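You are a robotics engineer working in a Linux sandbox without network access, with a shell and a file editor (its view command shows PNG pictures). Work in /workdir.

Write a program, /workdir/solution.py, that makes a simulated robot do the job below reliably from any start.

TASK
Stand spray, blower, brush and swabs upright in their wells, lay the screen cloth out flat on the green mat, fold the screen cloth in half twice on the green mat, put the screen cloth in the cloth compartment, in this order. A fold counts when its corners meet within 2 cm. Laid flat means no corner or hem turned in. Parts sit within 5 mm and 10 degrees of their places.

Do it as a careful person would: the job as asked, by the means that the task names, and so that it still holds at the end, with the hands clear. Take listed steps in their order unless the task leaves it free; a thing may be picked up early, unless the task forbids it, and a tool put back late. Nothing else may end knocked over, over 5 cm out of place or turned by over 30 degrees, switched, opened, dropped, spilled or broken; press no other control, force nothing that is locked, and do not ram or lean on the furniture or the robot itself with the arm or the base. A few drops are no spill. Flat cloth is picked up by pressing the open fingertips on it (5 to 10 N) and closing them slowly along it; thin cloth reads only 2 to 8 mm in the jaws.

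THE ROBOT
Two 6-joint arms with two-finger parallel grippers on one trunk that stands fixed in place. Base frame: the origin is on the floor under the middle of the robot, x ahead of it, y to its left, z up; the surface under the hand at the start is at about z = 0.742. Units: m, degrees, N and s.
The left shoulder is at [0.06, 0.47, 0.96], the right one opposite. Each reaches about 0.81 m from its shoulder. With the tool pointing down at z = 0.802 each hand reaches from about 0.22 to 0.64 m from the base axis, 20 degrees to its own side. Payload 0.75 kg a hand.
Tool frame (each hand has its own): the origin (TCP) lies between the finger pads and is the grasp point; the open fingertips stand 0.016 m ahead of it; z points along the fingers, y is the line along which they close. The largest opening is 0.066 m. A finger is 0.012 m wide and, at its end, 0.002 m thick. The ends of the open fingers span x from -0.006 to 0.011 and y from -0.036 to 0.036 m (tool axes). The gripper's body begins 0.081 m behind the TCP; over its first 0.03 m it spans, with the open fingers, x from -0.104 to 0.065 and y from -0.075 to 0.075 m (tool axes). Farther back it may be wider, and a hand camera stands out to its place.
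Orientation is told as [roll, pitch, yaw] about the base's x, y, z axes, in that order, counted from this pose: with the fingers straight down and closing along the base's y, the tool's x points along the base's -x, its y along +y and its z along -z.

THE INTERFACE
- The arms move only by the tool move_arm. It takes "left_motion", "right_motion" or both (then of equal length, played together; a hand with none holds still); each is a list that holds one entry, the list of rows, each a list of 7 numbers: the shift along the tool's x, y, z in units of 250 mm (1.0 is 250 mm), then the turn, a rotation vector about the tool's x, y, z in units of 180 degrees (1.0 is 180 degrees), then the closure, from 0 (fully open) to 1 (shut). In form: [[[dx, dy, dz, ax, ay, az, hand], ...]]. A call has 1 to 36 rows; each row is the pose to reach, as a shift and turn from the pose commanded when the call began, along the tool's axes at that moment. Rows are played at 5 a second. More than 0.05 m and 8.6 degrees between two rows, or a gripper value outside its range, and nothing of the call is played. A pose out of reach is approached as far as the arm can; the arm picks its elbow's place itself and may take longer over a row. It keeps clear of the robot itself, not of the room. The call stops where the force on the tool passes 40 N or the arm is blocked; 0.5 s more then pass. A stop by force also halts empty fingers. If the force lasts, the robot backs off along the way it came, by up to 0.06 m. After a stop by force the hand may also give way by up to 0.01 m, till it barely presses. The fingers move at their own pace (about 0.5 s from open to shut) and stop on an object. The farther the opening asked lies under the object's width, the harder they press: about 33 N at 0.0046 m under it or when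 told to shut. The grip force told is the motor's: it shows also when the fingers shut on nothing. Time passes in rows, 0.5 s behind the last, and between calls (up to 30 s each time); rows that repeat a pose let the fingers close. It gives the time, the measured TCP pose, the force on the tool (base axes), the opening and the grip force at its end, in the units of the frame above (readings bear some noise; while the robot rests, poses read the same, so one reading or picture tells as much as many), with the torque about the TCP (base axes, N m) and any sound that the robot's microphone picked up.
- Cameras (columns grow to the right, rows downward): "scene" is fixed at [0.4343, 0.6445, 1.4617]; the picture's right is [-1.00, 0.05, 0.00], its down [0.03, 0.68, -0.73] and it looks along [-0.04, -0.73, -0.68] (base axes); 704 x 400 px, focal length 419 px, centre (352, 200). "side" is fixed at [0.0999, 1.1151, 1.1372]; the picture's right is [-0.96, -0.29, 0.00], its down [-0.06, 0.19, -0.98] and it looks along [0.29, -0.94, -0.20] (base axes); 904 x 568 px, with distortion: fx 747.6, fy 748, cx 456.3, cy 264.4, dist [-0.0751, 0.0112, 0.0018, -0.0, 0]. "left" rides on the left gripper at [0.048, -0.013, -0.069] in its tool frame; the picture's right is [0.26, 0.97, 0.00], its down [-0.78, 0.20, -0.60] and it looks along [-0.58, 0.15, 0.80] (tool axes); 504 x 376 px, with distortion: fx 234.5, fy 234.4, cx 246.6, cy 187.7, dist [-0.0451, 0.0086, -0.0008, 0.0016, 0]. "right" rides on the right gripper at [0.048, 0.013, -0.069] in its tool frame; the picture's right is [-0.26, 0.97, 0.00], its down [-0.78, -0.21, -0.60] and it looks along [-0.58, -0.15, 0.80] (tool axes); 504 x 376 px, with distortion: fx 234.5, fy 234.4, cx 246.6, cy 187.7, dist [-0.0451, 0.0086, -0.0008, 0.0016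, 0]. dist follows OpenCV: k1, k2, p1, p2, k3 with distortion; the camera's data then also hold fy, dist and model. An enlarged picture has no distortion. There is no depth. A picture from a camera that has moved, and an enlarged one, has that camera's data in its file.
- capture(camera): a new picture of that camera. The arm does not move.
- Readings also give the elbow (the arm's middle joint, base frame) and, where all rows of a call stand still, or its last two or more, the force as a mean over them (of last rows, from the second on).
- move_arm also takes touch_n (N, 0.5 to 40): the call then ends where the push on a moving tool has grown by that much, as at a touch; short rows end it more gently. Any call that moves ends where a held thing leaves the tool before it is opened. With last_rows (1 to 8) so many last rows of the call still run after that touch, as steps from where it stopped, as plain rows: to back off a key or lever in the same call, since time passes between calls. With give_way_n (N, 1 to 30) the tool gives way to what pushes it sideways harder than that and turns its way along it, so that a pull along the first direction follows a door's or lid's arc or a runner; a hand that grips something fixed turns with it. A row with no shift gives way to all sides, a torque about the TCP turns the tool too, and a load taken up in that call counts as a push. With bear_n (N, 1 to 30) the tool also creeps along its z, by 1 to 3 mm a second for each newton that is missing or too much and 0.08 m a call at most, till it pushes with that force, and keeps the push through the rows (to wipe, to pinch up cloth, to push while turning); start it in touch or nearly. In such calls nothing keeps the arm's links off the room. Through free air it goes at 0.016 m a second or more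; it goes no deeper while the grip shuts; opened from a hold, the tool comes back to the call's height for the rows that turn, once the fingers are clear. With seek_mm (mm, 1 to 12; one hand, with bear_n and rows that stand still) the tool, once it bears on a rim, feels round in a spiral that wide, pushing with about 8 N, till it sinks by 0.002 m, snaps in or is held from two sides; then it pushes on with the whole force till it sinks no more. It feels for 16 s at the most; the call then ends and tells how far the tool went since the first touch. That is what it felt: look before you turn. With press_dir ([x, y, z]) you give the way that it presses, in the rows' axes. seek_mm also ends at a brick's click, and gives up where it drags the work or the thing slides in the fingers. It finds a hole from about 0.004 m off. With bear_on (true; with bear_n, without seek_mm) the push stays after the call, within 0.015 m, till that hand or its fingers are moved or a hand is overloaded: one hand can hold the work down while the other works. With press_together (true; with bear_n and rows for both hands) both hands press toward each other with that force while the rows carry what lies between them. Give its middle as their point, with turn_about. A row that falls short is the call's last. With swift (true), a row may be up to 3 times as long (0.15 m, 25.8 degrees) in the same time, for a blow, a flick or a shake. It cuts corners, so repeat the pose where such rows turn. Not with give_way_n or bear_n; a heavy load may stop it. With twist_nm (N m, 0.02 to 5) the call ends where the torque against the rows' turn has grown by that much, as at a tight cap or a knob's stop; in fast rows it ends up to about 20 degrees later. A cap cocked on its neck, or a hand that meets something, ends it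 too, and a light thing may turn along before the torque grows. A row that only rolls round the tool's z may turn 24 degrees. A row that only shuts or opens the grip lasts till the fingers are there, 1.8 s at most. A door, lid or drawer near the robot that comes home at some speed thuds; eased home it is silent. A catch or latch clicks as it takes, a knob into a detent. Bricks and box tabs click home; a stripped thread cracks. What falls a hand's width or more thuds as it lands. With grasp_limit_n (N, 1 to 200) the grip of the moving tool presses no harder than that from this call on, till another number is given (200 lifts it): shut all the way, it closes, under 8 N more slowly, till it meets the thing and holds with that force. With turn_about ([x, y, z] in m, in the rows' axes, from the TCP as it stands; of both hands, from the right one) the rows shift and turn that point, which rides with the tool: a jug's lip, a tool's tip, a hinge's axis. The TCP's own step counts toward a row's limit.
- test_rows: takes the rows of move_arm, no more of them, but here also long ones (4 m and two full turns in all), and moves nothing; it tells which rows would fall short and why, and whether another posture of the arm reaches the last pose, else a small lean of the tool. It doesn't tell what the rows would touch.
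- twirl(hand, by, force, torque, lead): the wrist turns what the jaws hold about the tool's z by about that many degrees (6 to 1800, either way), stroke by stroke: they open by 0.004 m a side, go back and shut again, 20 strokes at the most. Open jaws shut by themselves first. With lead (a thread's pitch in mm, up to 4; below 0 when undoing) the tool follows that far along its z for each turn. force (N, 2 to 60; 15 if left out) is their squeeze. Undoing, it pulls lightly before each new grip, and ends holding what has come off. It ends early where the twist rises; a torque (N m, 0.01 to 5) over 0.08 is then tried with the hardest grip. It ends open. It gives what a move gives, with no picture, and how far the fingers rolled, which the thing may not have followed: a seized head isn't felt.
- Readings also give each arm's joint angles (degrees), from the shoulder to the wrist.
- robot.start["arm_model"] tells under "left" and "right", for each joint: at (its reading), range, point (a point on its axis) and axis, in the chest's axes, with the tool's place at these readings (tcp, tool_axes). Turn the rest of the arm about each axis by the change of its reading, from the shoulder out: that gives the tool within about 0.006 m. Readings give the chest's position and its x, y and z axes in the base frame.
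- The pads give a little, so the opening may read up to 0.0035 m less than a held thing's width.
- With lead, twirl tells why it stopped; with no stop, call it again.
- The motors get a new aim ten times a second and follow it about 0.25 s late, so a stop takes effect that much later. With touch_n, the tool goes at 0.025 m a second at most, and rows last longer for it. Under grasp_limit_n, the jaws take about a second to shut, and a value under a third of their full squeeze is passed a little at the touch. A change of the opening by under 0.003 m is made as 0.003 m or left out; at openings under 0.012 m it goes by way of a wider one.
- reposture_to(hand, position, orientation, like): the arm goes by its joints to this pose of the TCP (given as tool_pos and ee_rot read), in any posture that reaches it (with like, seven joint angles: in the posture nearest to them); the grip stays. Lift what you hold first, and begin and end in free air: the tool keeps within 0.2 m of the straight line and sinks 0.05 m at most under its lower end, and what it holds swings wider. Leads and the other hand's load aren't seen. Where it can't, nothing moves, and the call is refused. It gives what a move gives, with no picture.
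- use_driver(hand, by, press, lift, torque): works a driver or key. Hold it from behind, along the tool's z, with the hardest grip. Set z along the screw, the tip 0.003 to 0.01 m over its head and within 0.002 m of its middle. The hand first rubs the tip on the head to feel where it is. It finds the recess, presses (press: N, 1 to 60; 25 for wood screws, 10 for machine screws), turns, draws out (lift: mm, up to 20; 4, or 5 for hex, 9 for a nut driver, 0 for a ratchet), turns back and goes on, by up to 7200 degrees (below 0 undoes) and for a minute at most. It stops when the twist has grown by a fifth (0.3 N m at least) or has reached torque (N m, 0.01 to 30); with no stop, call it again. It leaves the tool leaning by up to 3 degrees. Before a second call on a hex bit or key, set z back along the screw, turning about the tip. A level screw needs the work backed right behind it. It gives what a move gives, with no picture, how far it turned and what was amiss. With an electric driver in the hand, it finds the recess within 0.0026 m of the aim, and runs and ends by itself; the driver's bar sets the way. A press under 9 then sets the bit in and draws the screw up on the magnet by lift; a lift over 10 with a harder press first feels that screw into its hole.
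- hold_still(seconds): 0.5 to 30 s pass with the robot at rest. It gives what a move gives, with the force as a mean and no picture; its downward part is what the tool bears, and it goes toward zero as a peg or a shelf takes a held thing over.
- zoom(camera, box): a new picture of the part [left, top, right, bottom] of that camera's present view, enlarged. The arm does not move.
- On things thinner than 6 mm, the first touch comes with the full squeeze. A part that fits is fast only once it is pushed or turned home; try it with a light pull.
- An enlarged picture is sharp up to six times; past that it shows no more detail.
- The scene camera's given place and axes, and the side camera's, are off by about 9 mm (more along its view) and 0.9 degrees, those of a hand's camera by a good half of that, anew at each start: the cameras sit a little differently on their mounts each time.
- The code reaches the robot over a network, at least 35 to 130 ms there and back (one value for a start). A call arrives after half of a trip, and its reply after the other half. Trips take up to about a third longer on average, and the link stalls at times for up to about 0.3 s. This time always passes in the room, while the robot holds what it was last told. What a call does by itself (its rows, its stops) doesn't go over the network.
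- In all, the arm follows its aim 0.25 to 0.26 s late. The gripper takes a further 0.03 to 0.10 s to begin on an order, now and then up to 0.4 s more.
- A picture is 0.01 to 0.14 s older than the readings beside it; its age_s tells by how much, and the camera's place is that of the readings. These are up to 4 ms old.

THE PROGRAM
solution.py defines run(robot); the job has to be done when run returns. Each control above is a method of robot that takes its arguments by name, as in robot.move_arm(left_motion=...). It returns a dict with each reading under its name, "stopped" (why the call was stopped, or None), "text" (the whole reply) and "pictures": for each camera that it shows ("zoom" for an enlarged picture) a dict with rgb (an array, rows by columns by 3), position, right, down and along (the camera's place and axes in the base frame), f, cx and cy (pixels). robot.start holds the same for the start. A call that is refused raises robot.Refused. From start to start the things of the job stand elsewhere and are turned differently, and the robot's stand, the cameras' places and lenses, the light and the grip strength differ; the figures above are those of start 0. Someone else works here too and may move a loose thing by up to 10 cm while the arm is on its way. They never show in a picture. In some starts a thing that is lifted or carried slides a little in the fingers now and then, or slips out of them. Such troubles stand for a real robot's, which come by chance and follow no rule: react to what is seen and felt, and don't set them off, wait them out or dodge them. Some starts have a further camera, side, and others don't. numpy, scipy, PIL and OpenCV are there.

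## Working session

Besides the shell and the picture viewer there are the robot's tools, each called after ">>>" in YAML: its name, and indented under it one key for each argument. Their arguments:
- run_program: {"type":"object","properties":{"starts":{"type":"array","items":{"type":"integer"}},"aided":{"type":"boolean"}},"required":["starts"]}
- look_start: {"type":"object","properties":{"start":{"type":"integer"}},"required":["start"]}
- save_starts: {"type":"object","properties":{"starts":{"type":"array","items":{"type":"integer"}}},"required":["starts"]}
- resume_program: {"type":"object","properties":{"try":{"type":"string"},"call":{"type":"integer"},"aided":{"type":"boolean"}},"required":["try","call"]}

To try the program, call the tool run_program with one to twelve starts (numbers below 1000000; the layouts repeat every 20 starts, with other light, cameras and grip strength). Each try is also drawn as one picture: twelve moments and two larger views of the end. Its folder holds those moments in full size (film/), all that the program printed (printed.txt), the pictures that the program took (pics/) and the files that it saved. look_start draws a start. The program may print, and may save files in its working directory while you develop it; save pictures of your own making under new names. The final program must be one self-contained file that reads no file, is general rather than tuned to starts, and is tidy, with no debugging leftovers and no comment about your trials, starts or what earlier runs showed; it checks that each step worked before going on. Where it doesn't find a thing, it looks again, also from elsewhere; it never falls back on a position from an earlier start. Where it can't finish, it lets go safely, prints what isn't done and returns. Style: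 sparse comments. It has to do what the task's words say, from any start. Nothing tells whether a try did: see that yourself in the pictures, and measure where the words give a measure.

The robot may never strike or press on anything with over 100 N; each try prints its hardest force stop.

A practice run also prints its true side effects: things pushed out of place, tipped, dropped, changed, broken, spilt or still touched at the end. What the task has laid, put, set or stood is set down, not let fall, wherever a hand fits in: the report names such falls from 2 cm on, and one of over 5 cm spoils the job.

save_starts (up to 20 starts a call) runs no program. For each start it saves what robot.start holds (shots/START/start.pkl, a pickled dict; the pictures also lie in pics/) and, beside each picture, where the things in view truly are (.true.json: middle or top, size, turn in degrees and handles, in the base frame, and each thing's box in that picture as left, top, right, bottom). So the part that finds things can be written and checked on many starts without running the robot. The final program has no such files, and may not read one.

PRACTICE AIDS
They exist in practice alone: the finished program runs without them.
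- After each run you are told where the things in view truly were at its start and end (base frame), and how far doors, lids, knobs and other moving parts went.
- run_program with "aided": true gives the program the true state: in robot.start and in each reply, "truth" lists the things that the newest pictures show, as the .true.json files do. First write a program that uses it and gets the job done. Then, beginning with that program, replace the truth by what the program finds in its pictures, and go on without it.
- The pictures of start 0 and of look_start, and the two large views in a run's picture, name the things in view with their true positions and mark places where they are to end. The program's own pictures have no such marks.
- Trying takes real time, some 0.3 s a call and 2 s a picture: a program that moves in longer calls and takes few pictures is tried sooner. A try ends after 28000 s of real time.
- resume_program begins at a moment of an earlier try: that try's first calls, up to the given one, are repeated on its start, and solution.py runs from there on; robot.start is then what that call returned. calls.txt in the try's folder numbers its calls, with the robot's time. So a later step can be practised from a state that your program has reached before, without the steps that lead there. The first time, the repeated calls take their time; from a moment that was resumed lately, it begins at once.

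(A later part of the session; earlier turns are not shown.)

```bash
cd /workdir; cat src/e_sheet.py src/h_spread.py
```

```text
# ---------------------------------------------------------------- seeing the cloth

CLOTH = 0.294
CLOTH_Z = MAT_Z + 0.001
# How far outside the hem its outline is seen.
HALO = 0.0025
CLEAN = 1.0
# A pinch leaves a crease that would turn a corner up, so it is made this far along a hem, and just inside it.
DEEP = 0.0445
INSET = 0.0175


def yellowness(view):
    """Above 0.5 on the cloth, in its shadows and its sheen too."""
    _, red, blue = view.colours(0.6)
    hue, logs = (red > -0.05) & (red < 0.6), view.logs(0.6)
    chroma, sure = np.exp(logs[0]) - np.exp(logs[2]), hue & (red - blue > 1.0)
    level = np.median(chroma[sure]) if sure.sum() > 50 else np.inf
    return hue * np.maximum((red - blue) / 2.0, 1.2 * chroma / level).clip(0, 1)


class Hold:
    """A place on the cloth's outline, with the way into the cloth."""

    def __init__(self, point, inward=None, flaw=0.0):
        self.point, self.inward, self.flaw = point, inward, flaw

    def spots(self, toward=None):
        return [] if self.inward is None else [(0.0, self.point + 0.007 * self.inward, self.inward)]


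class Vertex:
    """A convex bend of the cloth's outline, with the two edges that leave it."""

    def __init__(self, outline, index):
        self.tip = outline[index]
        self.edges, anchors, runs = [], [], []
        for way in (-1, 1):
            points = outline[(index + way * np.arange(4, len(outline) // 2)) % len(outline)]
            middle = points[:16].mean(0)
            along = np.linalg.svd(points[:16] - middle)[2][0]
            along *= np.sign(along @ (middle - self.tip))
            reach = (points - self.tip) @ along
            astray = abs((points - middle) @ left_of(along)) > 0.004 + 0.1 * reach
            self.edges.append(along)
            anchors.append(middle)
            runs.append(reach[np.argmax(np.r_[astray[1:], True])])
        self.inward = unit(sum(self.edges))
        self.angle = np.degrees(np.arccos(np.clip(self.edges[0] @ self.edges[1], -1, 1)))
        normals = left_of(np.array(self.edges))
        self.normals = normals * np.sign(normals @ self.inward)[:, None]
        self.point = self.tip
        if 50 < self.angle < 130:
            self.point = np.linalg.solve(self.normals, (self.normals * anchors).sum(1))
        self.blunt = norm(self.point - self.tip)
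        self.flaw = abs(self.angle - 90) / 25 + self.blunt / 0.025 + max(0.0, 1 - min(runs) / 0.09)

    def spots(self, toward=None):
        """Places to pinch, as (cost, middle, way of closing); the best closes across the way to the other hand."""
        return [(0.0 if toward is None else 4 * abs(edge @ unit(toward)), self.point + DEEP * edge + INSET * normal, edge)
                for edge, normal in zip(self.edges, self.normals)]


class Sheet:
    """The cloth's outline on the table."""

    def __init__(self, grid, mask, z):
        cells = max(cv2.findContours(mask.astype(np.uint8), cv2.RETR_EXTERNAL, cv2.CHAIN_APPROX_NONE)[0], key=len)
        rough = gaussian_filter(grid.points(cells[:, 0]), (1.2, 0), mode="wrap")
        rough = np.vstack([rough, rough[:1]])
        length = np.r_[0, np.cumsum(norm(np.diff(rough, axis=0)))]
        outline = np.stack([np.interp(np.arange(0, length[-1], 0.002), length, c) for c in rough.T], -1)
        area = (left_of(outline) * np.roll(outline, -1, 0)).sum() / 2
        self.grid, self.mask, self.z = grid, mask, z
        self.outline, self.area = outline[::1 if area > 0 else -1], abs(area)
        self.centre = grid.xy[mask].mean(0)
        self.box = Rectangle.around(self.outline)
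        before = self.outline - np.roll(self.outline, 10, 0)
        after = np.roll(before, -10, 0)
        bend = np.degrees(np.arctan2((left_of(before) * after).sum(1), (before * after).sum(1)))
        self.bend, self.normals = bend, left_of(unit(np.roll(self.outline, -4, 0) - np.roll(self.outline, 4, 0)))
        peaks = (bend > 28) & (bend == np.max([np.roll(bend, k) for k in range(-10, 11)], 0))
        self.vertices = [Vertex(self.outline, k) for k in np.flatnonzero(peaks)]

    def nearest(self, point):
        return min(self.vertices, key=lambda v: norm(v.point - point))

    def holds(self, clear=0.045):
        """The clean corners, and places on smooth stretches of the outline."""
        smooth = (abs(self.bend) < 20) & self.covers(self.outline + 0.032 * self.normals)
        for vertex in self.vertices:
            smooth &= norm(self.outline - vertex.tip) > (clear if vertex.angle < 130 else 0.7 * clear)
        return [v for v in self.vertices if v.flaw < CLEAN] + [
            Hold(self.outline[k], self.normals[k], CLEAN + abs(self.bend[k]) / 40) for k in np.flatnonzero(smooth)[::5]]

    def covers(self, points):
        return sample(np.float32(self.mask), self.grid.cells(points), 0) > 0.5

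    def shift_in(self, view, spot, reach):
        """How far the outline near a spot lies from where it was, by a closer view."""
        near = (norm(self.outline - spot) < 0.07) & view.shows(np.c_[self.outline, np.full(len(self.outline), self.z)])
        tries = np.mgrid[-reach:reach + 1e-4:0.001, -reach:reach + 1e-4:0.001].reshape(2, -1).T
        yellow = cv2.GaussianBlur(np.float32(yellowness(view) > 0.5), (0, 0), 1.5)
        inner, outer = (self.outline[near] + tries[:, None] + step * self.normals[near] for step in (0.0025, -0.0025))
        inner, outer = (sample(yellow, view.project(np.dstack([xy, np.full(xy.shape[:2], self.z)])), 0) for xy in (inner, outer))
        rating = (inner - outer).sum(1) / (near.sum() + 3) - 0.12 * norm(tries) / reach
        log("shift", tries[rating.argmax()], round(rating.max(), 2), near.sum())
        if rating.max() < 0.22:
            raise Lost
        return tries[rating.argmax()]

    def gap_to(self, points):
        return norm(np.asarray(points)[..., None, :] - self.outline).min(-1)

    def corners(self):
        """Where straight lines through its sides meet, as [near, far][right, left]; or None."""
        local, half, lines = self.box.local(self.outline), self.box.size / 2, []
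        for axis, sign in itertools.product((0, 1), (-1, 1)):
            side = local[(sign * local[:, axis] > half[axis] - 0.03) & (abs(local[:, 1 - axis]) < half[1 - axis] - 0.032)]
            if len(side) < 20:
                return None
            slope, offset = np.polyfit(side[:, 1 - axis], side[:, axis], 1)
            lines.append(np.r_[np.roll([1, -slope], axis), offset])
        return self.box.point([[np.linalg.solve([a[:2], b[:2]], [a[2], b[2]]) for b in lines[2:]] for a in lines[:2]])

    def misfit(self, depth, width):
        """How far it is from a full rectangle of this size along x and y: by its sides' lengths, and by their bends."""
        corners = self.corners()
        if corners is None:
            return np.inf, np.inf
        ring = corners.reshape(4, 2)[[0, 2, 3, 1]]
        lengths = norm(np.roll(ring, -1, 0) - ring) - 2 * HALO - (depth, width, depth, width)
        rim = np.linspace(ring, np.roll(ring, -1, 0), 100).reshape(-1, 2)
        gaps = norm(rim[:, None] - self.outline)
        return abs(lengths).max(), max(gaps.min(0).max(), gaps.min(1).max())


def sheet_in(views, z):
    """The cloth where all hand cameras that see a place show it, or None. The scene camera fills in the rest."""
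    grid = Raster((0.12, -0.75), (0.85, 0.55), 0.0015)
    points = np.dstack([grid.xy, np.full(grid.shape, z)])[::3, ::3]
    yellow = np.array([grid.warp(view, yellowness(view), z) > 0.5 for view in views])
    shown = np.array([cv2.resize(view.shows(points).astype(np.uint8), grid.shape[::-1]) > 0 for view in views[:-1]])
    mask = np.where(shown.any(0), (yellow[:-1] | ~shown).all(0), yellow.any(0))
    parts = blobs(morph(mask, cv2.MORPH_CLOSE, 5), 1000)
    return Sheet(grid, parts[0], z) if parts else None


def see_cloth(rig, around, sides=HANDS, distance=0.48, z=CLOTH_Z):
    """Looks at the cloth with these hands, and again from elsewhere if it is not where it was thought."""
    for elsewhere in ((0.38, 0.15), (0.45, -0.15), (0.42, -0.4), (0.55, 0.2), (0.42, 0.0)):
        rig.lift(*sides, height=0.9)
        rig.move(speed=0.22, closures=dict.fromkeys(sides, 0.0),
                 **{side: rig.vantage(side, at(around, z), distance) for side in sides})
        region = at(around, z) + 0.25 * np.array(list(itertools.product((-1, 1), (-1, 1), (0,))))
        views = [rig.look(side) for side in sides] + [rig.look_at("scene", region, 1.0)]
        sheet = sheet_in(views, z)
        if sheet and norm(sheet.centre - around) < 0.13:
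            sheet.views = views
            return sheet
        around = sheet.centre if sheet else np.array(elsewhere)
    raise GiveUp("the cloth was not found")
# ---------------------------------------------------------------- spreading the cloth

# The fingertips' x from the mat's middle and their height as the cloth hangs and as it is laid.
# It touches down on a shallow slope, so that its lower end trails and is not folded under.
AWAY = [(-0.1, 0.3), (-0.2, 0.262), (-0.06, 0.185), (0.085, 0.05), (0.115, 0.012)]
HOME = [(0.07, 0.285), (0.16, 0.25), (0.075, 0.203), (-0.06, 0.07)]
HOME_END = -0.1


def spans_hem(*holds):
    """Whether two holds are corners that lie a whole hem apart."""
    return all(isinstance(hold, Vertex) for hold in holds) and -0.02 < norm(holds[0].point - holds[1].point) - CLOTH < 0.016


class Lay:
    """The way of both hands as they hang the cloth up between them and lay it on the mat."""

    def __init__(self, mat, steps, y=0.022):
        self.frame, self.steps = Rectangle(mat.point([0, y]), mat.yaw, mat.size), steps
        self.way = unit(self.frame.axes[0] * (steps[-1][0] - steps[1][0]))

    def points(self, side, span):
        return [at(self.frame.point([x, SIGN[side] * span / 2]), MAT_Z + height) for x, height in self.steps]

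    def poses(self, arm, yaw, span):
        """The poses of one hand, with the yaw nearest to this one that it can have in them all."""
        for change in sorted(range(-180, 180, 15), key=abs):
            poses = [arm.reach(point, yaw + change, ahead=TIP) for point in self.points(arm.side, span)]
            if all(poses):
                return poses
        raise Lost


class Spreader:
    """Works the cloth out of its heap until it lies flat on the mat."""

    def __init__(self, fingers, mat):
        self.fingers, self.rig, self.mat = fingers, fingers.rig, mat
        self.around, self.trail, self.just_set, self.lays = mat.point([-0.1, 0.22]), None, False, 0
        self.away, self.home = Lay(mat, AWAY, -mat.centre[1]), Lay(mat, HOME)

    def look(self):
        sheet = see_cloth(self.rig, self.around, [side for side in HANDS if side not in self.fingers.holding()])
        self.around = sheet.centre
        note("look", self.rig, sheet)
        return sheet

    def hanging(self, side):
        """How far the cloth hangs down from this hand, as the other hand sees it from low down."""
        rig, tip, watcher = self.rig, self.fingers.tip(side), self.rig.arms[other_than(side)]
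        out = watcher.outward(tip)
        rig.move(speed=0.22, **{watcher.side: (at(watcher.shoulder[:2] + 0.32 * towards(out), 0.86), facing(out, 28))})
        view, (aside, drop) = rig.look(watcher.side), np.mgrid[-0.08:0.08:0.003, 0.1:0.38:0.003]
        points = tip + aside[..., None] * at(towards(out + 90), 0) - drop[..., None] * UP
        parts = blobs(sample(yellowness(view), view.project(points), 0) > 0.5, 30)
        length = drop[parts[0]].max() + 0.005 if parts else 0.2
        log("hanging", round(length, 3), "true", round(tip[2] - true_corners(rig)[:, 2].min(), 3))
        return np.clip(length, 0.2, 0.365)

    def track(self, side, length=0.37):
        """The fingertips' places as one hand hangs the cloth up and draws it out."""
        top, end = np.array([0.45, -0.13 * SIGN[side]]), np.array([0.33, 0.305 * SIGN[side]])
        steps = (0, 0.41), (0, min(0.41, length + 0.012)), (0.33, length - 0.06), (0.93, 0.035), (1, 0.016)
        return [at(top + (end - top) * part, MAT_Z + height) for part, height in steps]

    def draw_out(self, sheet, corner):
        """Hangs the cloth up by a corner, or else by its middle, and draws it out. Gives whether it could."""
        if corner:
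            spots, inward = corner.spots(), corner.inward
        else:
            depth = cv2.distanceTransform(sheet.mask.astype(np.uint8), cv2.DIST_L2, 3)
            middle = sheet.grid.xy[np.unravel_index(depth.argmax(), depth.shape)]
            spots, inward = [(0, middle, way) for way in towards(np.arange(0, 180, 30)).T], None
        spot, choices = spots[0][1], []
        for side in HANDS:
            track = self.track(side)
            turn = 0 if inward is None else wrap(bearing(track[0] - track[-1]) - bearing(inward))
            keys = [(at(spot, 0.9), 0), (at((spot + track[0][:2]) / 2, 1.1), turn / 2)] + [(key, turn) for key in track]
            choices += [(side, grip, keys) for grip in self.fingers.grips(side, spots, keys)]
        if not choices:
            return False
        fingers, (side, grip, keys) = self.fingers, min(choices, key=lambda choice: choice[1].cost)
        self.lays = 0
        self.rig.park(other_than(side))
        fingers.pinch(sheet if corner else None, {side: grip}, height=0.002 if corner else 0.012)
        yaw = self.rig.arms[side].yaw(grip.pose)
        route, yaw = [fingers.pose(side, key, yaw + turn) for key, turn in keys[:3]], yaw + keys[-1][1]
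        for _ in range(2):
            self.around, self.trail = self.mat.point([-0.05, 0.12]), None
            fingers.carry(0.19, **{side: route})
            length = self.hanging(side)
            track = self.track(side, length)
            fingers.carry(0.17, **{side: [fingers.pose(side, key, yaw) for key in track[1:]]})
            self.trail = unit((track[0] - track[-1])[:2])
            self.around = track[-1][:2] + 0.6 * length * self.trail
            if length < 1.12 * CLOTH or self.widen(side):
                break
            self.rig.park(other_than(side))
            route = [fingers.pose(side, key, yaw) for key in (at(self.around, 1.1), track[0])]
        return True

    def swing(self, poses, turn, lay):
        """The routes that lift both hands from these poses, take them round by the turn and on through the lay."""
        half, routes = (tip_of(poses["left"]) - tip_of(poses["right"])) / 2, {}
        for side, arm in self.rig.arms.items():
            lifted = arm.above(poses[side], 0.06)
            rest = lay.poses(arm, arm.yaw(lifted) + turn, 2 * norm(half))
            position, axes = arm.line(lifted, rest[0], 2)[0]
            bulge = SIGN[side] * (1 - np.cos(np.radians(turn / 2))) * yawed(turn / 2) @ half
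            routes[side] = [lifted, arm.reach(position + bulge, arm.yaw((position, axes))) or (position, axes)] + rest
        return routes

    def pair_up(self, options, turn, lay):
        """The best grips with which the arms stay apart, or None. A hand without options keeps its hold."""
        arms = self.rig.arms
        for pair in sorted(itertools.product(*options.values()), key=lambda pair: sum(grip.cost for grip in pair))[:10]:
            grips = dict(zip(options, pair))
            poses = {side: grips[side].pose if side in grips else arm.goal for side, arm in arms.items()}
            with contextlib.suppress(Lost):
                routes = {side: [arms[side].above(poses[side], 0.12 * (side in grips)), poses[side]] + route
                          for side, route in self.swing(poses, turn, lay).items()}
                if self.rig.gaps(self.rig.paths(routes, 0.4)).min() > 0.006:
                    return grips
        return None

    def plan_lay(self, left, right, lay, held=None):
        """The cost, the grips and the turn that bring two holds on the cloth side by side; or None."""
        line = left.point - right.point
        turn, options = wrap(lay.frame.yaw + 90 - bearing(line)), {}
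        for side, spots in ("left", left.spots(-line)), ("right", right.spots(line)):
            if side != held:
                keys = [(point, turn) for point in lay.points(side, norm(line) - INSET)]
                options[side] = line[1] > -0.05 and self.fingers.grips(side, spots, keys)
                if not options[side]:
                    return None
        grips = self.pair_up(options, turn, lay)
        return grips and (abs(turn) / 60 + sum(grip.cost for grip in grips.values()), grips, turn)

    def hang_and_lay(self, turn, lay):
        """Hangs what both hands hold up between them at the first step, pulls it taut and carries it through the others."""
        fingers, arms = self.fingers, self.rig.arms
        self.around, self.trail = lay.frame.point([-0.02, 0]), None
        span = norm(fingers.tip("left") - fingers.tip("right"))
        routes = self.swing({side: arm.goal for side, arm in arms.items()}, turn, lay)
        fingers.carry(0.17, **{side: route[:3] for side, route in routes.items()})
        for _ in range(2):
            self.rig.press("right", 2, rows=15, way=-at(lay.frame.axes[1], 0))
            span, before = norm(fingers.tip("left") - fingers.tip("right")) - 0.002, span
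            if span < before + 0.035:
                break
        log("span", span, [arm.gap for arm in arms.values()])
        note("hung", self.rig)
        routes = {side: lay.poses(arms[side], arms[side].yaw(route[-1]), span) for side, route in routes.items()}
        fingers.carry(0.17, **{side: route[1:2] for side, route in routes.items()})
        fingers.carry(0.14, **{side: route[2:] for side, route in routes.items()})
        self.trail = -lay.way

    def set_flat(self):
        """Ends a lay towards the robot: the hem is set down pointing ahead, and the pleats are pulled open."""
        frame, way, routes = self.home.frame, self.home.way, {}
        for side, arm in self.rig.arms.items():
            spot = frame.point([HOME_END, frame.local(tip_of(arm.goal))[1]])
            axes = facing(frame.yaw + 90 + 180 * round((arm.yaw(arm.goal) - frame.yaw - 90) / 180))
            for pitch in range(30, -1, -3):
                routes[side] = [pitched(tipped(at(spot - way * back, MAT_Z + height), axes), way, degrees)
                                for back, height, degrees in ((0, 0.037, pitch), (0.02, 0.009, pitch), (0.02, 0.006, -4))]
                if all(map(arm.can, routes[side])):
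                    break
            else:
                raise Lost
        self.fingers.carry(0.07, **routes)
        self.fingers.rub({side: 0.065 * way + 0.009 * SIGN[side] * frame.axes[1] for side in HANDS},
                         np.minimum(np.arange(1, 11) / 5, 1) * PINCH, 4)
        self.just_set = True

    def pull_straight(self, sheet):
        """Slides the far corners out until the sides have their full length. Gives whether they were slack."""
        axes, poses, shifts = self.home.frame.axes, {}, {}
        near, far = ({side: sheet.nearest(sheet.centre + 0.2 * (way * axes[0] + SIGN[side] * axes[1])) for side in HANDS}
                     for way in (-1, 1))
        hem = near["left"].point - near["right"].point
        ahead = -left_of(unit(hem))
        slack = {side: near[side].point + (CLOTH + 2 * HALO) * ahead - far[side].point for side in HANDS}
        log("slack", norm(hem), slack)
        if abs(norm(hem) - CLOTH) > 0.02 or not 0.012 < max(map(norm, slack.values())) < 0.1:
            return False
        for side, arm in self.rig.arms.items():
            spot, shifts[side] = far[side].tip + 0.035 * unit(sheet.centre - far[side].tip), slack[side] + 0.012 * ahead
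            end = arm.level(at(spot + shifts[side], CLOTH_Z), arm.outward(spot))
            if end is None:
                return False
            poses[side] = tipped(at(spot, CLOTH_Z), end[1])
        self.fingers.approach(None, poses, 0.015, 0.002)
        self.fingers.rub(shifts, [0.015] * 10, 3)
        return True

    def lag(self, sheet, point):
        """How far a point lies from the end that hung lowest. That end is a true corner, and not a fold."""
        return np.inf if self.trail is None else (sheet.outline @ self.trail).max() - point @ self.trail

    def lay_by_best(self, sheet, pairs, held=None):
        """Lays the cloth by the best of these pairs of holds, given as (cost, left one, right one)."""
        def plans():
            for cost, left, right in sorted(pairs, key=lambda pair: pair[0])[:60]:
                last = spans_hem(left, right) and (sheet.centre - right.point) @ left_of(left.point - right.point) < 0
                lay = self.home if last else self.away
                plan = self.plan_lay(left, right, lay, held)
                if plan:
                    log("  plan", round(cost + plan[0], 2), round(cost, 2), [(type(h).__name__, h.point, round(float(h.flaw), 2)) for h in (left, right)], "turn", round(plan[2]), last)
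                    yield cost + plan[0], *plan[1:], lay

        plan = min(itertools.islice(plans(), 6), key=lambda plan: plan[0], default=None)
        if plan is None:
            return False
        _, grips, turn, lay = plan
        self.fingers.pinch(sheet, grips)
        self.hang_and_lay(turn, lay)
        self.lays = self.lays + 1 if lay is self.away and not held else 0
        if lay is self.home:
            self.set_flat()
        return True

    def lay_by_hem(self, sheet, least=0.53):
        """Lays the cloth by two holds that seem to lie on one hem, if there are such and it is spread at least so far."""
        spread, pairs = sheet.area / CLOTH ** 2, []
        for left, right in itertools.permutations(sheet.holds() if spread > least else (), 2):
            line, ends = left.point - right.point, [hold for hold in (left, right) if isinstance(hold, Vertex)]
            if not (spans_hem(left, right) if len(ends) == 2 else 0.17 < norm(line) < CLOTH - 0.03 and self.lays < 3):
                continue
            trailing = any(self.lag(sheet, hold.point) < 0.065 for hold in (ends if spread > 0.68 else (left, right)))
            if trailing or spread > 0.76:
                sag = sheet.gap_to(np.linspace(left.point, right.point, 12)[2:-2]).max()
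                if sag < 0.03:
                    cost = 2 * (left.flaw + right.flaw) + sag / 0.012 + abs(CLOTH - norm(line)) / 0.04 - trailing
                    pairs.append((cost, left, right))
        return self.lay_by_best(sheet, pairs)

    def widen(self, held):
        """With a corner in hand, lays the cloth by a hem near the opposite corner, which bares a whole hem."""
        sheet, anchor = self.look(), Hold(self.fingers.tip(held)[:2])
        reach = norm(sheet.outline - anchor.point)
        log("widen", held, reach.max())
        pairs = []
        for hold in sheet.holds(0.015) if reach.max() > 1.06 * CLOTH else ():
            way = hold.point - sheet.outline[reach.argmax()]
            if abs(norm(way) - 0.095) < 0.035 and isinstance(hold, Hold):
                cost = abs(norm(way) - 0.09) / 0.02 + 2 * hold.flaw - norm(hold.point - anchor.point) / 0.03
                pairs.append((cost, *(anchor, hold)[::SIGN[held]]))
        if not self.lay_by_best(sheet, pairs, held):
            return False
        self.fingers.release(*HANDS)
        self.lay_by_hem(self.look(), 0.42)
        return True

    def step(self, sheet):
        """One move that brings the cloth nearer to lying flat. After misses it tries other holds."""
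        misses, just_set, self.just_set = self.fingers.misses, self.just_set, False
        if just_set and sheet.area > 0.76 * CLOTH ** 2 and self.pull_straight(sheet):
            return
        if misses < 2 and self.lay_by_hem(sheet):
            return
        if self.trail is None:
            corners = [(v.flaw - 4 * norm(v.point - sheet.centre), v) for v in sheet.vertices if v.flaw < CLEAN]
        else:
            corners = [(v.flaw + self.lag(sheet, v.tip) / 0.025, v) for v in sheet.vertices if self.lag(sheet, v.tip) < 0.06]
        corners = [v for _, v in sorted(corners, key=lambda corner: corner[0])][max(0, misses - 1):]
        log("draw", self.trail, misses, [(v.point, round(v.flaw, 2)) for v in corners])
        any(self.draw_out(sheet, corner) for corner in corners + [None])
```

```bash
cd /workdir; cat src/b_arms.py
```

```text
# ---------------------------------------------------------------- arms

JOINTS = [0, 1, 3, 4, 5, 6]
# How far each joint trails its aim, by friction and by droop: a fixed part and a part per N m.
FRICTION = np.radians([[0.17, 0.50, 0.48, 0.17, 0.24, 0.20], [0, 0.10, 0, 0, 0, 0]])
DROOP = np.radians([[0, 0.25, 0, 0, 0, 0], [0, 0.17, 0.11, 0.7, 0.38, 0]])
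# Error terms of an arm: joint zeros, sag per N m, stand shift, camera shift, camera turn.
ERROR_MEAN = np.r_[np.zeros(6), np.radians([0, 0.04, 0.13, 0, -0.3, 0]), np.zeros(9)]
ERROR_SPREAD = np.r_[np.radians([1, 1, 1, 3, 1.5, 3]), np.radians([0.01, 0.03, 0.05, 0.3, 0.2, 0.1]),
                     [0.003] * 3, [0.005] * 3, np.radians([0.5] * 3)]

# Balls that fit closely around a hand: x, y, z in its tool frame, and the radius.
HAND_HULL = np.array([(-0.088, 0, -0.115, 0.033), (-0.05, 0, -0.125, 0.035), (0.05, 0, -0.08, 0.03), (0, 0, -0.125, 0.055),
                      (0, -0.05, -0.1, 0.035), (0, 0.05, -0.1, 0.035), (0, 0, -0.17, 0.045), (0, 0, -0.2, 0.045),
                      (0, -0.03, -0.05, 0.025), (0, 0.03, -0.05, 0.025), (0, 0, -0.005, 0.035)])


class Arm:
    """Kinematics of one arm, with the errors between its readings and its true pose."""

    def __init__(self, side, start):
        model = start["arm_model"][side]
        chest, chest_axes = np.array(start["chest position"]), np.array(start["chest axes"]).T
        self.side = side
        self.zero = np.radians(model["at"])[JOINTS]
        self.limits = np.radians(model["range"])[JOINTS]
        self.pivots = chest + np.array(model["point"])[JOINTS] @ chest_axes.T
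        self.hinges = unit(np.array(model["axis"])[JOINTS] @ chest_axes.T)
        u, _, v = np.linalg.svd(chest_axes @ np.array(model["tool_axes"]).T)
        self.home = (chest + chest_axes @ model["tcp"], u @ v)
        self.shoulder = self.pivots[1]
        self.hand_length = norm(self.home[0] - self.pivots[4])
        self.links = norm(np.diff(self.pivots[[1, 2, 4]], axis=0))
        self.span = self.links.sum()
        upper, lower = unit(np.diff(self.pivots[[1, 2, 4]], axis=0))
        self.straight_elbow = self.zero[2] - np.arccos(upper @ lower)
        position, axes = View(start["pictures"][side]).told
        tcp = np.array(start[side + "_tool_pos"])
        self.mount = (self.home[1].T @ (position - tcp), self.home[1].T @ axes)
        self.errors = ERROR_MEAN.copy()
        self.joints = self.zero.copy()
        self.read(start)
        self.wanted = self.joints.copy()
        self.aim = self.forward(self.joints)[:2]
        self.aim_known = False
        self.goal = self.pose
        self.closure = float(np.clip(1 - self.gap / JAW, 0, 1))

    def forward(self, joints):
        turn, shift, pivots, hinges = np.eye(3), np.zeros(3), [], []
        for pivot, hinge, angle in zip(self.pivots, self.hinges, joints - self.zero):
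            pivots.append(turn @ pivot + shift)
            hinges.append(turn @ hinge)
            step = rotation(hinge * angle)
            shift = shift + turn @ (pivot - step @ pivot)
            turn = turn @ step
        return turn @ self.home[0] + shift, turn @ self.home[1], np.array(pivots), np.array(hinges)

    def inverse(self, position, axes, joints):
        stretch = position - self.hand_length * axes[:, 2] - self.shoulder
        position = position - unit(stretch) * max(0.0, norm(stretch) - self.span + 0.001)
        for _ in range(25):
            p, r, pivots, hinges = self.forward(joints)
            miss = np.r_[position - p, turn_between(r, axes)]
            if norm(miss) < 2e-5:
                break
            jacobian = np.vstack([np.cross(hinges, p - pivots).T, hinges.T])
            step = np.linalg.solve(jacobian.T @ jacobian + 1e-5 * np.eye(6), jacobian.T @ miss)
            joints = joints + step * min(1.0, 0.3 / norm(step))
            joints[2] = max(joints[2], self.straight_elbow + 0.05)
        return joints

    def torques(self, joints):
        tcp, axes, pivots, hinges = self.forward(joints)
        centres = np.array([pivots[0], *((pivots[1:5] + pivots[2:6]) / 2), tcp - axes @ [0.01, 0, 0.095]])
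        weights = -9.81 * np.outer([0, 0.8, 0.35, 0.4, 0.12, 0.55], UP)
        return np.array([np.cross(centres[j:] - pivots[j], weights[j:]).sum(0) @ hinges[j] for j in range(6)])

    def servo_aim(self, joints, way):
        """The joint aim that brings the arm to these joints when it moves this way (-1 to 1 for each)."""
        load = self.torques(joints)
        return joints - DROOP[0] - DROOP[1] * load + way * (FRICTION[0] + FRICTION[1] * abs(load))

    def true_pose(self, joints, errors=None, torques=None):
        errors = self.errors if errors is None else errors
        torques = self.torques(joints) if torques is None else torques
        position, axes = self.forward(joints + errors[:6] + errors[6:12] * torques)[:2]
        return position + errors[12:15], axes

    def joints_for(self, pose, seed):
        """The joint readings at which the tool truly has this pose, or comes near it with the elbow still bent."""
        stretch = pose[0] - self.hand_length * pose[1][:, 2] - self.shoulder
        position = pose[0] - self.errors[12:15] - unit(stretch) * max(0.0, norm(stretch) - self.span + 0.01)
        joints = self.inverse(position, pose[1], seed + self.errors[:6]) - self.errors[:6]
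        return joints - self.errors[6:12] * self.torques(joints)

    def camera(self, tool, errors=None):
        errors = self.errors if errors is None else errors
        return (tool[0] + tool[1] @ (self.mount[0] + errors[15:18]),
                tool[1] @ rotation(errors[18:21]) @ self.mount[1])

    def joints_of(self, view):
        axes = view.told[1] @ self.mount[1].T
        return self.inverse(view.told[0] - axes @ self.mount[0], axes, self.joints)

    def read(self, reply):
        axes = Rotation.from_euler("xyz", reply[self.side + "_ee_rot"], degrees=True).as_matrix() @ POINTING_DOWN
        rough = np.radians(reply[self.side + "_joint angles"])[JOINTS]
        self.joints = self.inverse(np.array(reply[self.side + "_tool_pos"]), axes, rough)
        self.gap = reply[self.side + "_finger_gap"]

    @property
    def pose(self):
        return self.true_pose(self.joints)

    def outward(self, point):
        return bearing(np.asarray(point)[:2] - self.shoulder[:2])

    def can(self, pose):
        """Whether the pose is in reach, clear of the joints' ends and of a straight wrist."""
        position, axes = pose
        stretch = position - self.hand_length * axes[:, 2] - self.shoulder
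        if not 0.19 < norm(stretch) < self.span - 0.014:
            return False
        upper = self.upper_arm(stretch)
        forearm = unit(stretch - upper)
        hinge = unit(np.cross(forearm, axes[:, 2]))
        return (unit(upper)[2] > np.sin(np.radians(11)) and hinge @ np.cross(UP, unit(at(stretch, 0))) > -0.5
                and hinge @ axes[:, 1] > -0.93 and np.cos(np.radians(119)) < forearm @ axes[:, 2] < np.cos(np.radians(20)))

    def upper_arm(self, stretch):
        """From the shoulder to the elbow, when the wrist is this far from the shoulder."""
        length, (upper, lower) = norm(stretch), self.links
        angle = np.arcsin(stretch[2] / length) + np.arccos(min(1.0, (upper ** 2 + length ** 2 - lower ** 2) / (2 * upper * length)))
        return upper * (unit(at(stretch, 0)) * np.cos(angle) + UP * np.sin(angle))

    def hull(self, pose):
        """Centres and radii of balls around the hand and the forearm."""
        wrist = pose[0] - self.hand_length * pose[1][:, 2]
        forearm = np.linspace(wrist, self.shoulder + self.upper_arm(wrist - self.shoulder), 7)
        return np.r_[pose[0] + HAND_HULL[:, :3] @ pose[1].T, forearm], np.r_[HAND_HULL[:, 3], np.full(7, 0.04)]

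    def reach(self, point, yaw=None, least=0, most=70, ahead=0.0):
        """The pose at a point that leans outward no more than it has to, or None."""
        out = self.outward(point)
        for lean in np.arange(least, most + 0.1, 2):
            axes = facing(out, lean, 0 if yaw is None else yaw - out)
            if self.can((point - ahead * axes[:, 2], axes)):
                return point - ahead * axes[:, 2], axes
        return None

    def level(self, point, yaw):
        """The most upright pose that has both fingertips at the height of the point, or None."""
        for lean in sorted(range(-30, 41, 2), key=abs):
            axes = facing(yaw, lean)
            if self.can((point - TIP * axes[:, 2], axes)):
                return point - TIP * axes[:, 2], axes
        return None

    def bulk(self):
        """Balls, as (centre, radius), that enclose the arm and the hand."""
        tcp, axes = self.pose
        joints = self.forward(self.joints + self.errors[:6])[2][[1, 2, 4]]
        chain = np.vstack([self.shoulder - 0.1 * UP, joints, tcp - 0.12 * axes[:, 2]])
        balls = [(p, 0.07) for a, b in zip(chain, chain[1:]) for p in np.linspace(a, b, 6)]
        return balls + [(tcp + axes @ [x, 0, z], radius) for x, z, radius in (
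            (-0.05, -0.13, 0.1), (0.02, -0.11, 0.09), (0.06, -0.075, 0.045), (0, -0.055, 0.03 + self.gap / 2),
            (0, -0.025, 0.02 + self.gap / 2), (0, 0.003, 0.015 + self.gap / 2))]

    def above(self, pose, height):
        """A pose higher up with the same yaw."""
        return self.reach(pose[0] + height * UP, self.yaw(pose)) or (pose[0] + height * UP, pose[1])

    def yaw(self, pose):
        return bearing(-(rotation(-tilt_of(pose)) @ pose[1])[:, 0])

    def blend(self, a, b, part):
        """Orientation between two poses; the roll goes the way round that the wrist allows."""
        def split(pose):
            out = self.outward(pose[0])
            return np.r_[tilt_of(pose), out + wrap(self.yaw(pose) - out)]
        mixed = split(a) * (1 - part) + split(b) * part
        return rotation(mixed[:3]) @ facing(mixed[3])

    def line(self, start, end, count):
        return [(start[0] + (end[0] - start[0]) * k / count, self.blend(start, end, k / count))
                for k in range(1, count + 1)]

    def rows_needed(self, start, end, speed):
        path = [start] + self.line(start, end, 4)
        turn = sum(norm(turn_between(a[1], b[1])) for a, b in zip(path, path[1:]))
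        return max(1, int(np.ceil(max(norm(end[0] - start[0]) / (speed / 5), np.degrees(turn) / 6.5))))


class Rig:
    """The robot, moved and looked through in true coordinates."""

    def __init__(self, robot):
        self.robot = robot
        self.arms = {side: Arm(side, robot.start) for side in HANDS}
        self.scene = View(robot.start["pictures"]["scene"]).told
        self.reply = robot.start

    def take(self, reply):
        self.reply = reply
        for arm in self.arms.values():
            arm.read(reply)
        return reply

    def send(self, plans, **options):
        """Plays lists of (joint aims, closure). Gives the reason of a stop, or None."""
        rows = {side: [(*self.arms[side].forward(q)[:2], closure) for q, closure in plan]
                for side, plan in plans.items()}
        last = {side: self.arms[side].aim for side in plans}
        steps = []
        for row in zip(*rows.values()):
            row = dict(zip(rows, row))
            turns = {side: turn_between(last[side][1], row[side][1]) for side in row}
            longest = max(max(norm(row[s][0] - last[s][0]) / 0.049, norm(turns[s]) / 0.147) for s in row)
            parts = 1 + int(longest / (3 if options.get("swift") else 1))
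            for part in np.arange(1, parts + 1) / parts:
                steps.append({s: (last[s][0] + (row[s][0] - last[s][0]) * part,
                                  rotation(turns[s] * part) @ last[s][1], row[s][2]) for s in row})
            last = row
        for chunk in np.array_split(np.arange(len(steps)), -(-len(steps) // 36)):
            motions = {}
            for side in plans:
                origin, axes = self.arms[side].aim
                motions[side + "_motion"] = [[
                    [*map(float, axes.T @ (p - origin) / 0.25), *map(float, axes.T @ turn_between(axes, r) / np.pi),
                     float(np.clip(closure, 0, 1))] for p, r, closure in (steps[k][side] for k in chunk)]]
            stopped = self.take(self.robot.move_arm(**motions, **options))["stopped"]
            for side in plans:
                arm = self.arms[side]
                arm.aim, arm.closure = steps[chunk[-1]][side][:2], steps[chunk[-1]][side][2]
                if stopped:
                    arm.aim, arm.goal, arm.wanted = arm.forward(arm.joints)[:2], arm.pose, arm.joints
                    arm.aim_known = False
            if stopped:
                return stopped
        return None

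    def follow(self, paths, closures=None, relax=True, **options):
        """Follows equally long lists of true poses, leading each joint by its friction."""
        plans = {}
        for side, path in paths.items():
            arm = self.arms[side]
            joints, ways = [arm.wanted], [np.zeros(6)]
            for pose in path:
                joints.append(arm.joints_for(pose, joints[-1]))
                ways.append(np.clip(ways[-1] + (joints[-1] - joints[-2]) / np.radians(0.3), -1, 1))
            shut = np.broadcast_to((closures or {}).get(side, arm.closure), len(path))
            plans[side] = [(arm.servo_aim(q, way), c) for q, way, c in zip(joints[1:], ways[1:], shut)]
            if relax:
                plans[side] += [plans[side][-1]] * 2 + [(arm.servo_aim(joints[-1], 0), shut[-1])]
            arm.goal, arm.wanted = path[-1], joints[-1]
        return self.send(plans, **options)

    def paths(self, routes, speed):
        """The rows along straight lines through equally long lists of poses."""
        paths = {side: route[:1] for side, route in routes.items()}
        for leg in list(zip(*routes.values()))[1:]:
            count = max(self.arms[side].rows_needed(paths[side][-1], end, speed) for side, end in zip(routes, leg))
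            for side, end in zip(routes, leg):
                paths[side] += self.arms[side].line(paths[side][-1], end, count)
        return paths

    def gaps(self, paths):
        """The room between the two arms in each row."""
        gaps = []
        for row in zip(*paths.values()):
            (a, a_radii), (b, b_radii) = (arm.hull(dict(zip(paths, row)).get(side, arm.goal)) for side, arm in self.arms.items())
            gaps.append((norm(a[:, None] - b) - a_radii[:, None] - b_radii).min())
        return np.array(gaps)

    def move(self, speed=0.17, closures=None, relax=True, close=False, **routes):
        """Goes in straight lines through a pose, or a list of poses, for each hand given. They may only meet if close."""
        routes = {side: route if isinstance(route, list) else [route] for side, route in routes.items()}
        paths = self.paths({side: [self.arms[side].goal] + route for side, route in routes.items()}, speed)
        gaps = self.gaps(paths)
        if gaps.min() < min(0.0, gaps[0]) - 0.004 and not close:
            log("TOO NEAR", gaps.round(3))
            return "the arms would meet"
        for side in routes:
            arm = self.arms[side]
            if not arm.aim_known and arm.goal[0][2] > TABLE_Z + 0.04:
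                self.synchronise(side)
        stopped = self.follow({side: path[1:] for side, path in paths.items()}, closures, relax)
        for side in routes:
            arm = self.arms[side]
            if abs(arm.wanted - arm.joints).max() > np.radians(2.5) or norm(arm.pose[0] - arm.goal[0]) > 0.009:
                arm.aim_known = False
        return stopped

    def settle(self, *sides, within=0.0012):
        """Nudges the joints until the tools are at their goals."""
        extra = {side: np.zeros(6) for side in sides}
        for side in sides:
            if not self.arms[side].aim_known and self.arms[side].goal[0][2] > TABLE_Z + 0.04:
                self.synchronise(side)
        for _ in range(4):
            plans = {}
            for side in sides:
                arm = self.arms[side]
                miss = arm.wanted - arm.joints
                if norm(arm.pose[0] - arm.goal[0]) > within or norm(miss) > np.radians(1.0):
                    extra[side] = np.where(extra[side] * miss > 0, extra[side], 0) + 0.7 * miss.clip(-0.02, 0.02)
                    push = arm.servo_aim(arm.wanted + extra[side], 0.9 * np.tanh(miss / np.radians(0.04)))
                    plans[side] = [(push, arm.closure)] * 3 + [(arm.servo_aim(arm.wanted, 0), arm.closure)]
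            if not plans or self.send(plans):
                return

    def home_in(self, side, poses):
        """Goes through poses that lie close together, adding at each what the joints fell short by before."""
        arm, way, extra = self.arms[side], np.zeros(6), np.zeros(6)
        for pose in poses:
            joints = arm.joints_for(pose, arm.wanted)
            way = np.clip(way + (joints - arm.wanted) / np.radians(0.3), -1, 1)
            arm.goal, arm.wanted = pose, joints
            if self.send({side: [(arm.servo_aim(joints + extra, way), arm.closure)] * 2}):
                raise Lost
            extra += 0.7 * (joints - arm.joints).clip(-0.01, 0.01)
            log("  home", ((arm.pose[0] - pose[0]) * 1000).round(1), np.degrees(arm.joints - joints).round(2))

    def synchronise(self, side):
        """Makes the controller's aim known again; only in free air."""
        arm = self.arms[side]
        position, axes = arm.forward(arm.servo_aim(arm.wanted, 0))[:2]
        angles = Rotation.from_matrix(axes @ POINTING_DOWN).as_euler("xyz", degrees=True)
        like = np.zeros(7)
        like[JOINTS] = np.degrees(arm.wanted)
        try:
            self.take(self.robot.reposture_to(hand=side, position=position.tolist(), orientation=angles.tolist(),
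                                              like=like.tolist()))
            arm.aim, arm.aim_known = (position, axes), True
        except self.robot.Refused:
            pass

    def jaws(self, openings, rows=2, **options):
        """Sets the opening, in metres, of each hand given."""
        plans = {}
        for side, opening in openings.items():
            arm = self.arms[side]
            still = arm.inverse(*arm.aim, arm.wanted)
            plans[side] = [(still, closure) for closure in np.linspace(arm.closure, 1 - opening / JAW, rows + 1)[1:]]
        return self.send(plans, **options)

    def press(self, side, force, opening=None, rows=3, way=-UP, **options):
        """Bears with a force, straight down unless told otherwise, and may close the fingers meanwhile."""
        arm = self.arms[side]
        opening = JAW * (1 - arm.closure) if opening is None else opening
        aim = arm.aim
        stopped = self.jaws({side: opening}, rows, bear_n=force, press_dir=(way @ aim[1]).tolist(), **options)
        if not stopped:
            arm.aim = (aim[0] + way * (way @ (arm.forward(arm.joints)[0] - aim[0])), aim[1])
        arm.goal, arm.wanted, arm.aim_known = arm.pose, arm.joints, False
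        return stopped

    def look(self, camera, box=None):
        if box is None:
            view = View(self.robot.capture(camera=camera)["pictures"][camera])
        else:
            view = View(self.robot.zoom(camera=camera, box=[int(v) for v in box])["pictures"]["zoom"])
        view.camera, view.tool = camera, None
        view.balls = [ball for side in HANDS if side != camera for ball in self.arms[side].bulk()]
        if camera == "scene":
            view.position, view.axes = self.scene
        else:
            arm = self.arms[camera]
            view.joints, view.gap = arm.joints_of(view), arm.gap
            view.tool = arm.true_pose(view.joints)
            view.position, view.axes = arm.camera(view.tool)
        return view

    def look_at(self, camera, points, margin=1.15):
        """An enlarged picture that takes in these points."""
        frame = View(self.robot.start["pictures"][camera])
        pose = self.scene if camera == "scene" else self.arms[camera].camera(self.arms[camera].pose)
        pixels = np.clip(frame.project(points, pose), 0, frame.size)
        low, high = pixels.min(0), pixels.max(0)
        half = frame.size / 2 * np.clip(((high - low) * margin / frame.size).max(), 1 / 6, 1)
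        middle = np.clip((low + high) / 2, half, frame.size - half)
        if half[0] > 0.45 * frame.size[0]:
            return self.look(camera)
        return self.look(camera, np.round(np.r_[middle - half, middle + half]))

    def lift(self, *sides, height=0.87):
        """Raises those hands straight up that are lower than this."""
        low = {side: self.arms[side].goal for side in sides if self.arms[side].goal[0][2] < height - 0.01}
        if low:
            self.move(relax=False, **{side: [(pose[0] + 0.03 * UP, pose[1]), self.arms[side].above(pose, max(height - pose[0][2], 0.03))]
                                      for side, pose in low.items()})

    def vantage(self, side, target, distance):
        """A pose from which the hand's camera sees the target between the open fingers."""
        arm = self.arms[side]
        for lean in range(0, 62, 3):
            axes = facing(arm.outward(target), lean)
            pose = (target - axes @ (arm.mount[0] + distance * unit([-0.42, 0, 1])), axes)
            if arm.can(pose):
                return pose
        return self.parked(side)

    def parked(self, side):
        arm = self.arms[side]
        out = 12.0 if side == "left" else 0.0
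        return at(arm.shoulder[:2] + 0.27 * towards(out), 1.03), facing(out)

    def park(self, *sides):
        self.move(speed=0.22, **{side: self.parked(side) for side in sides or HANDS})
```

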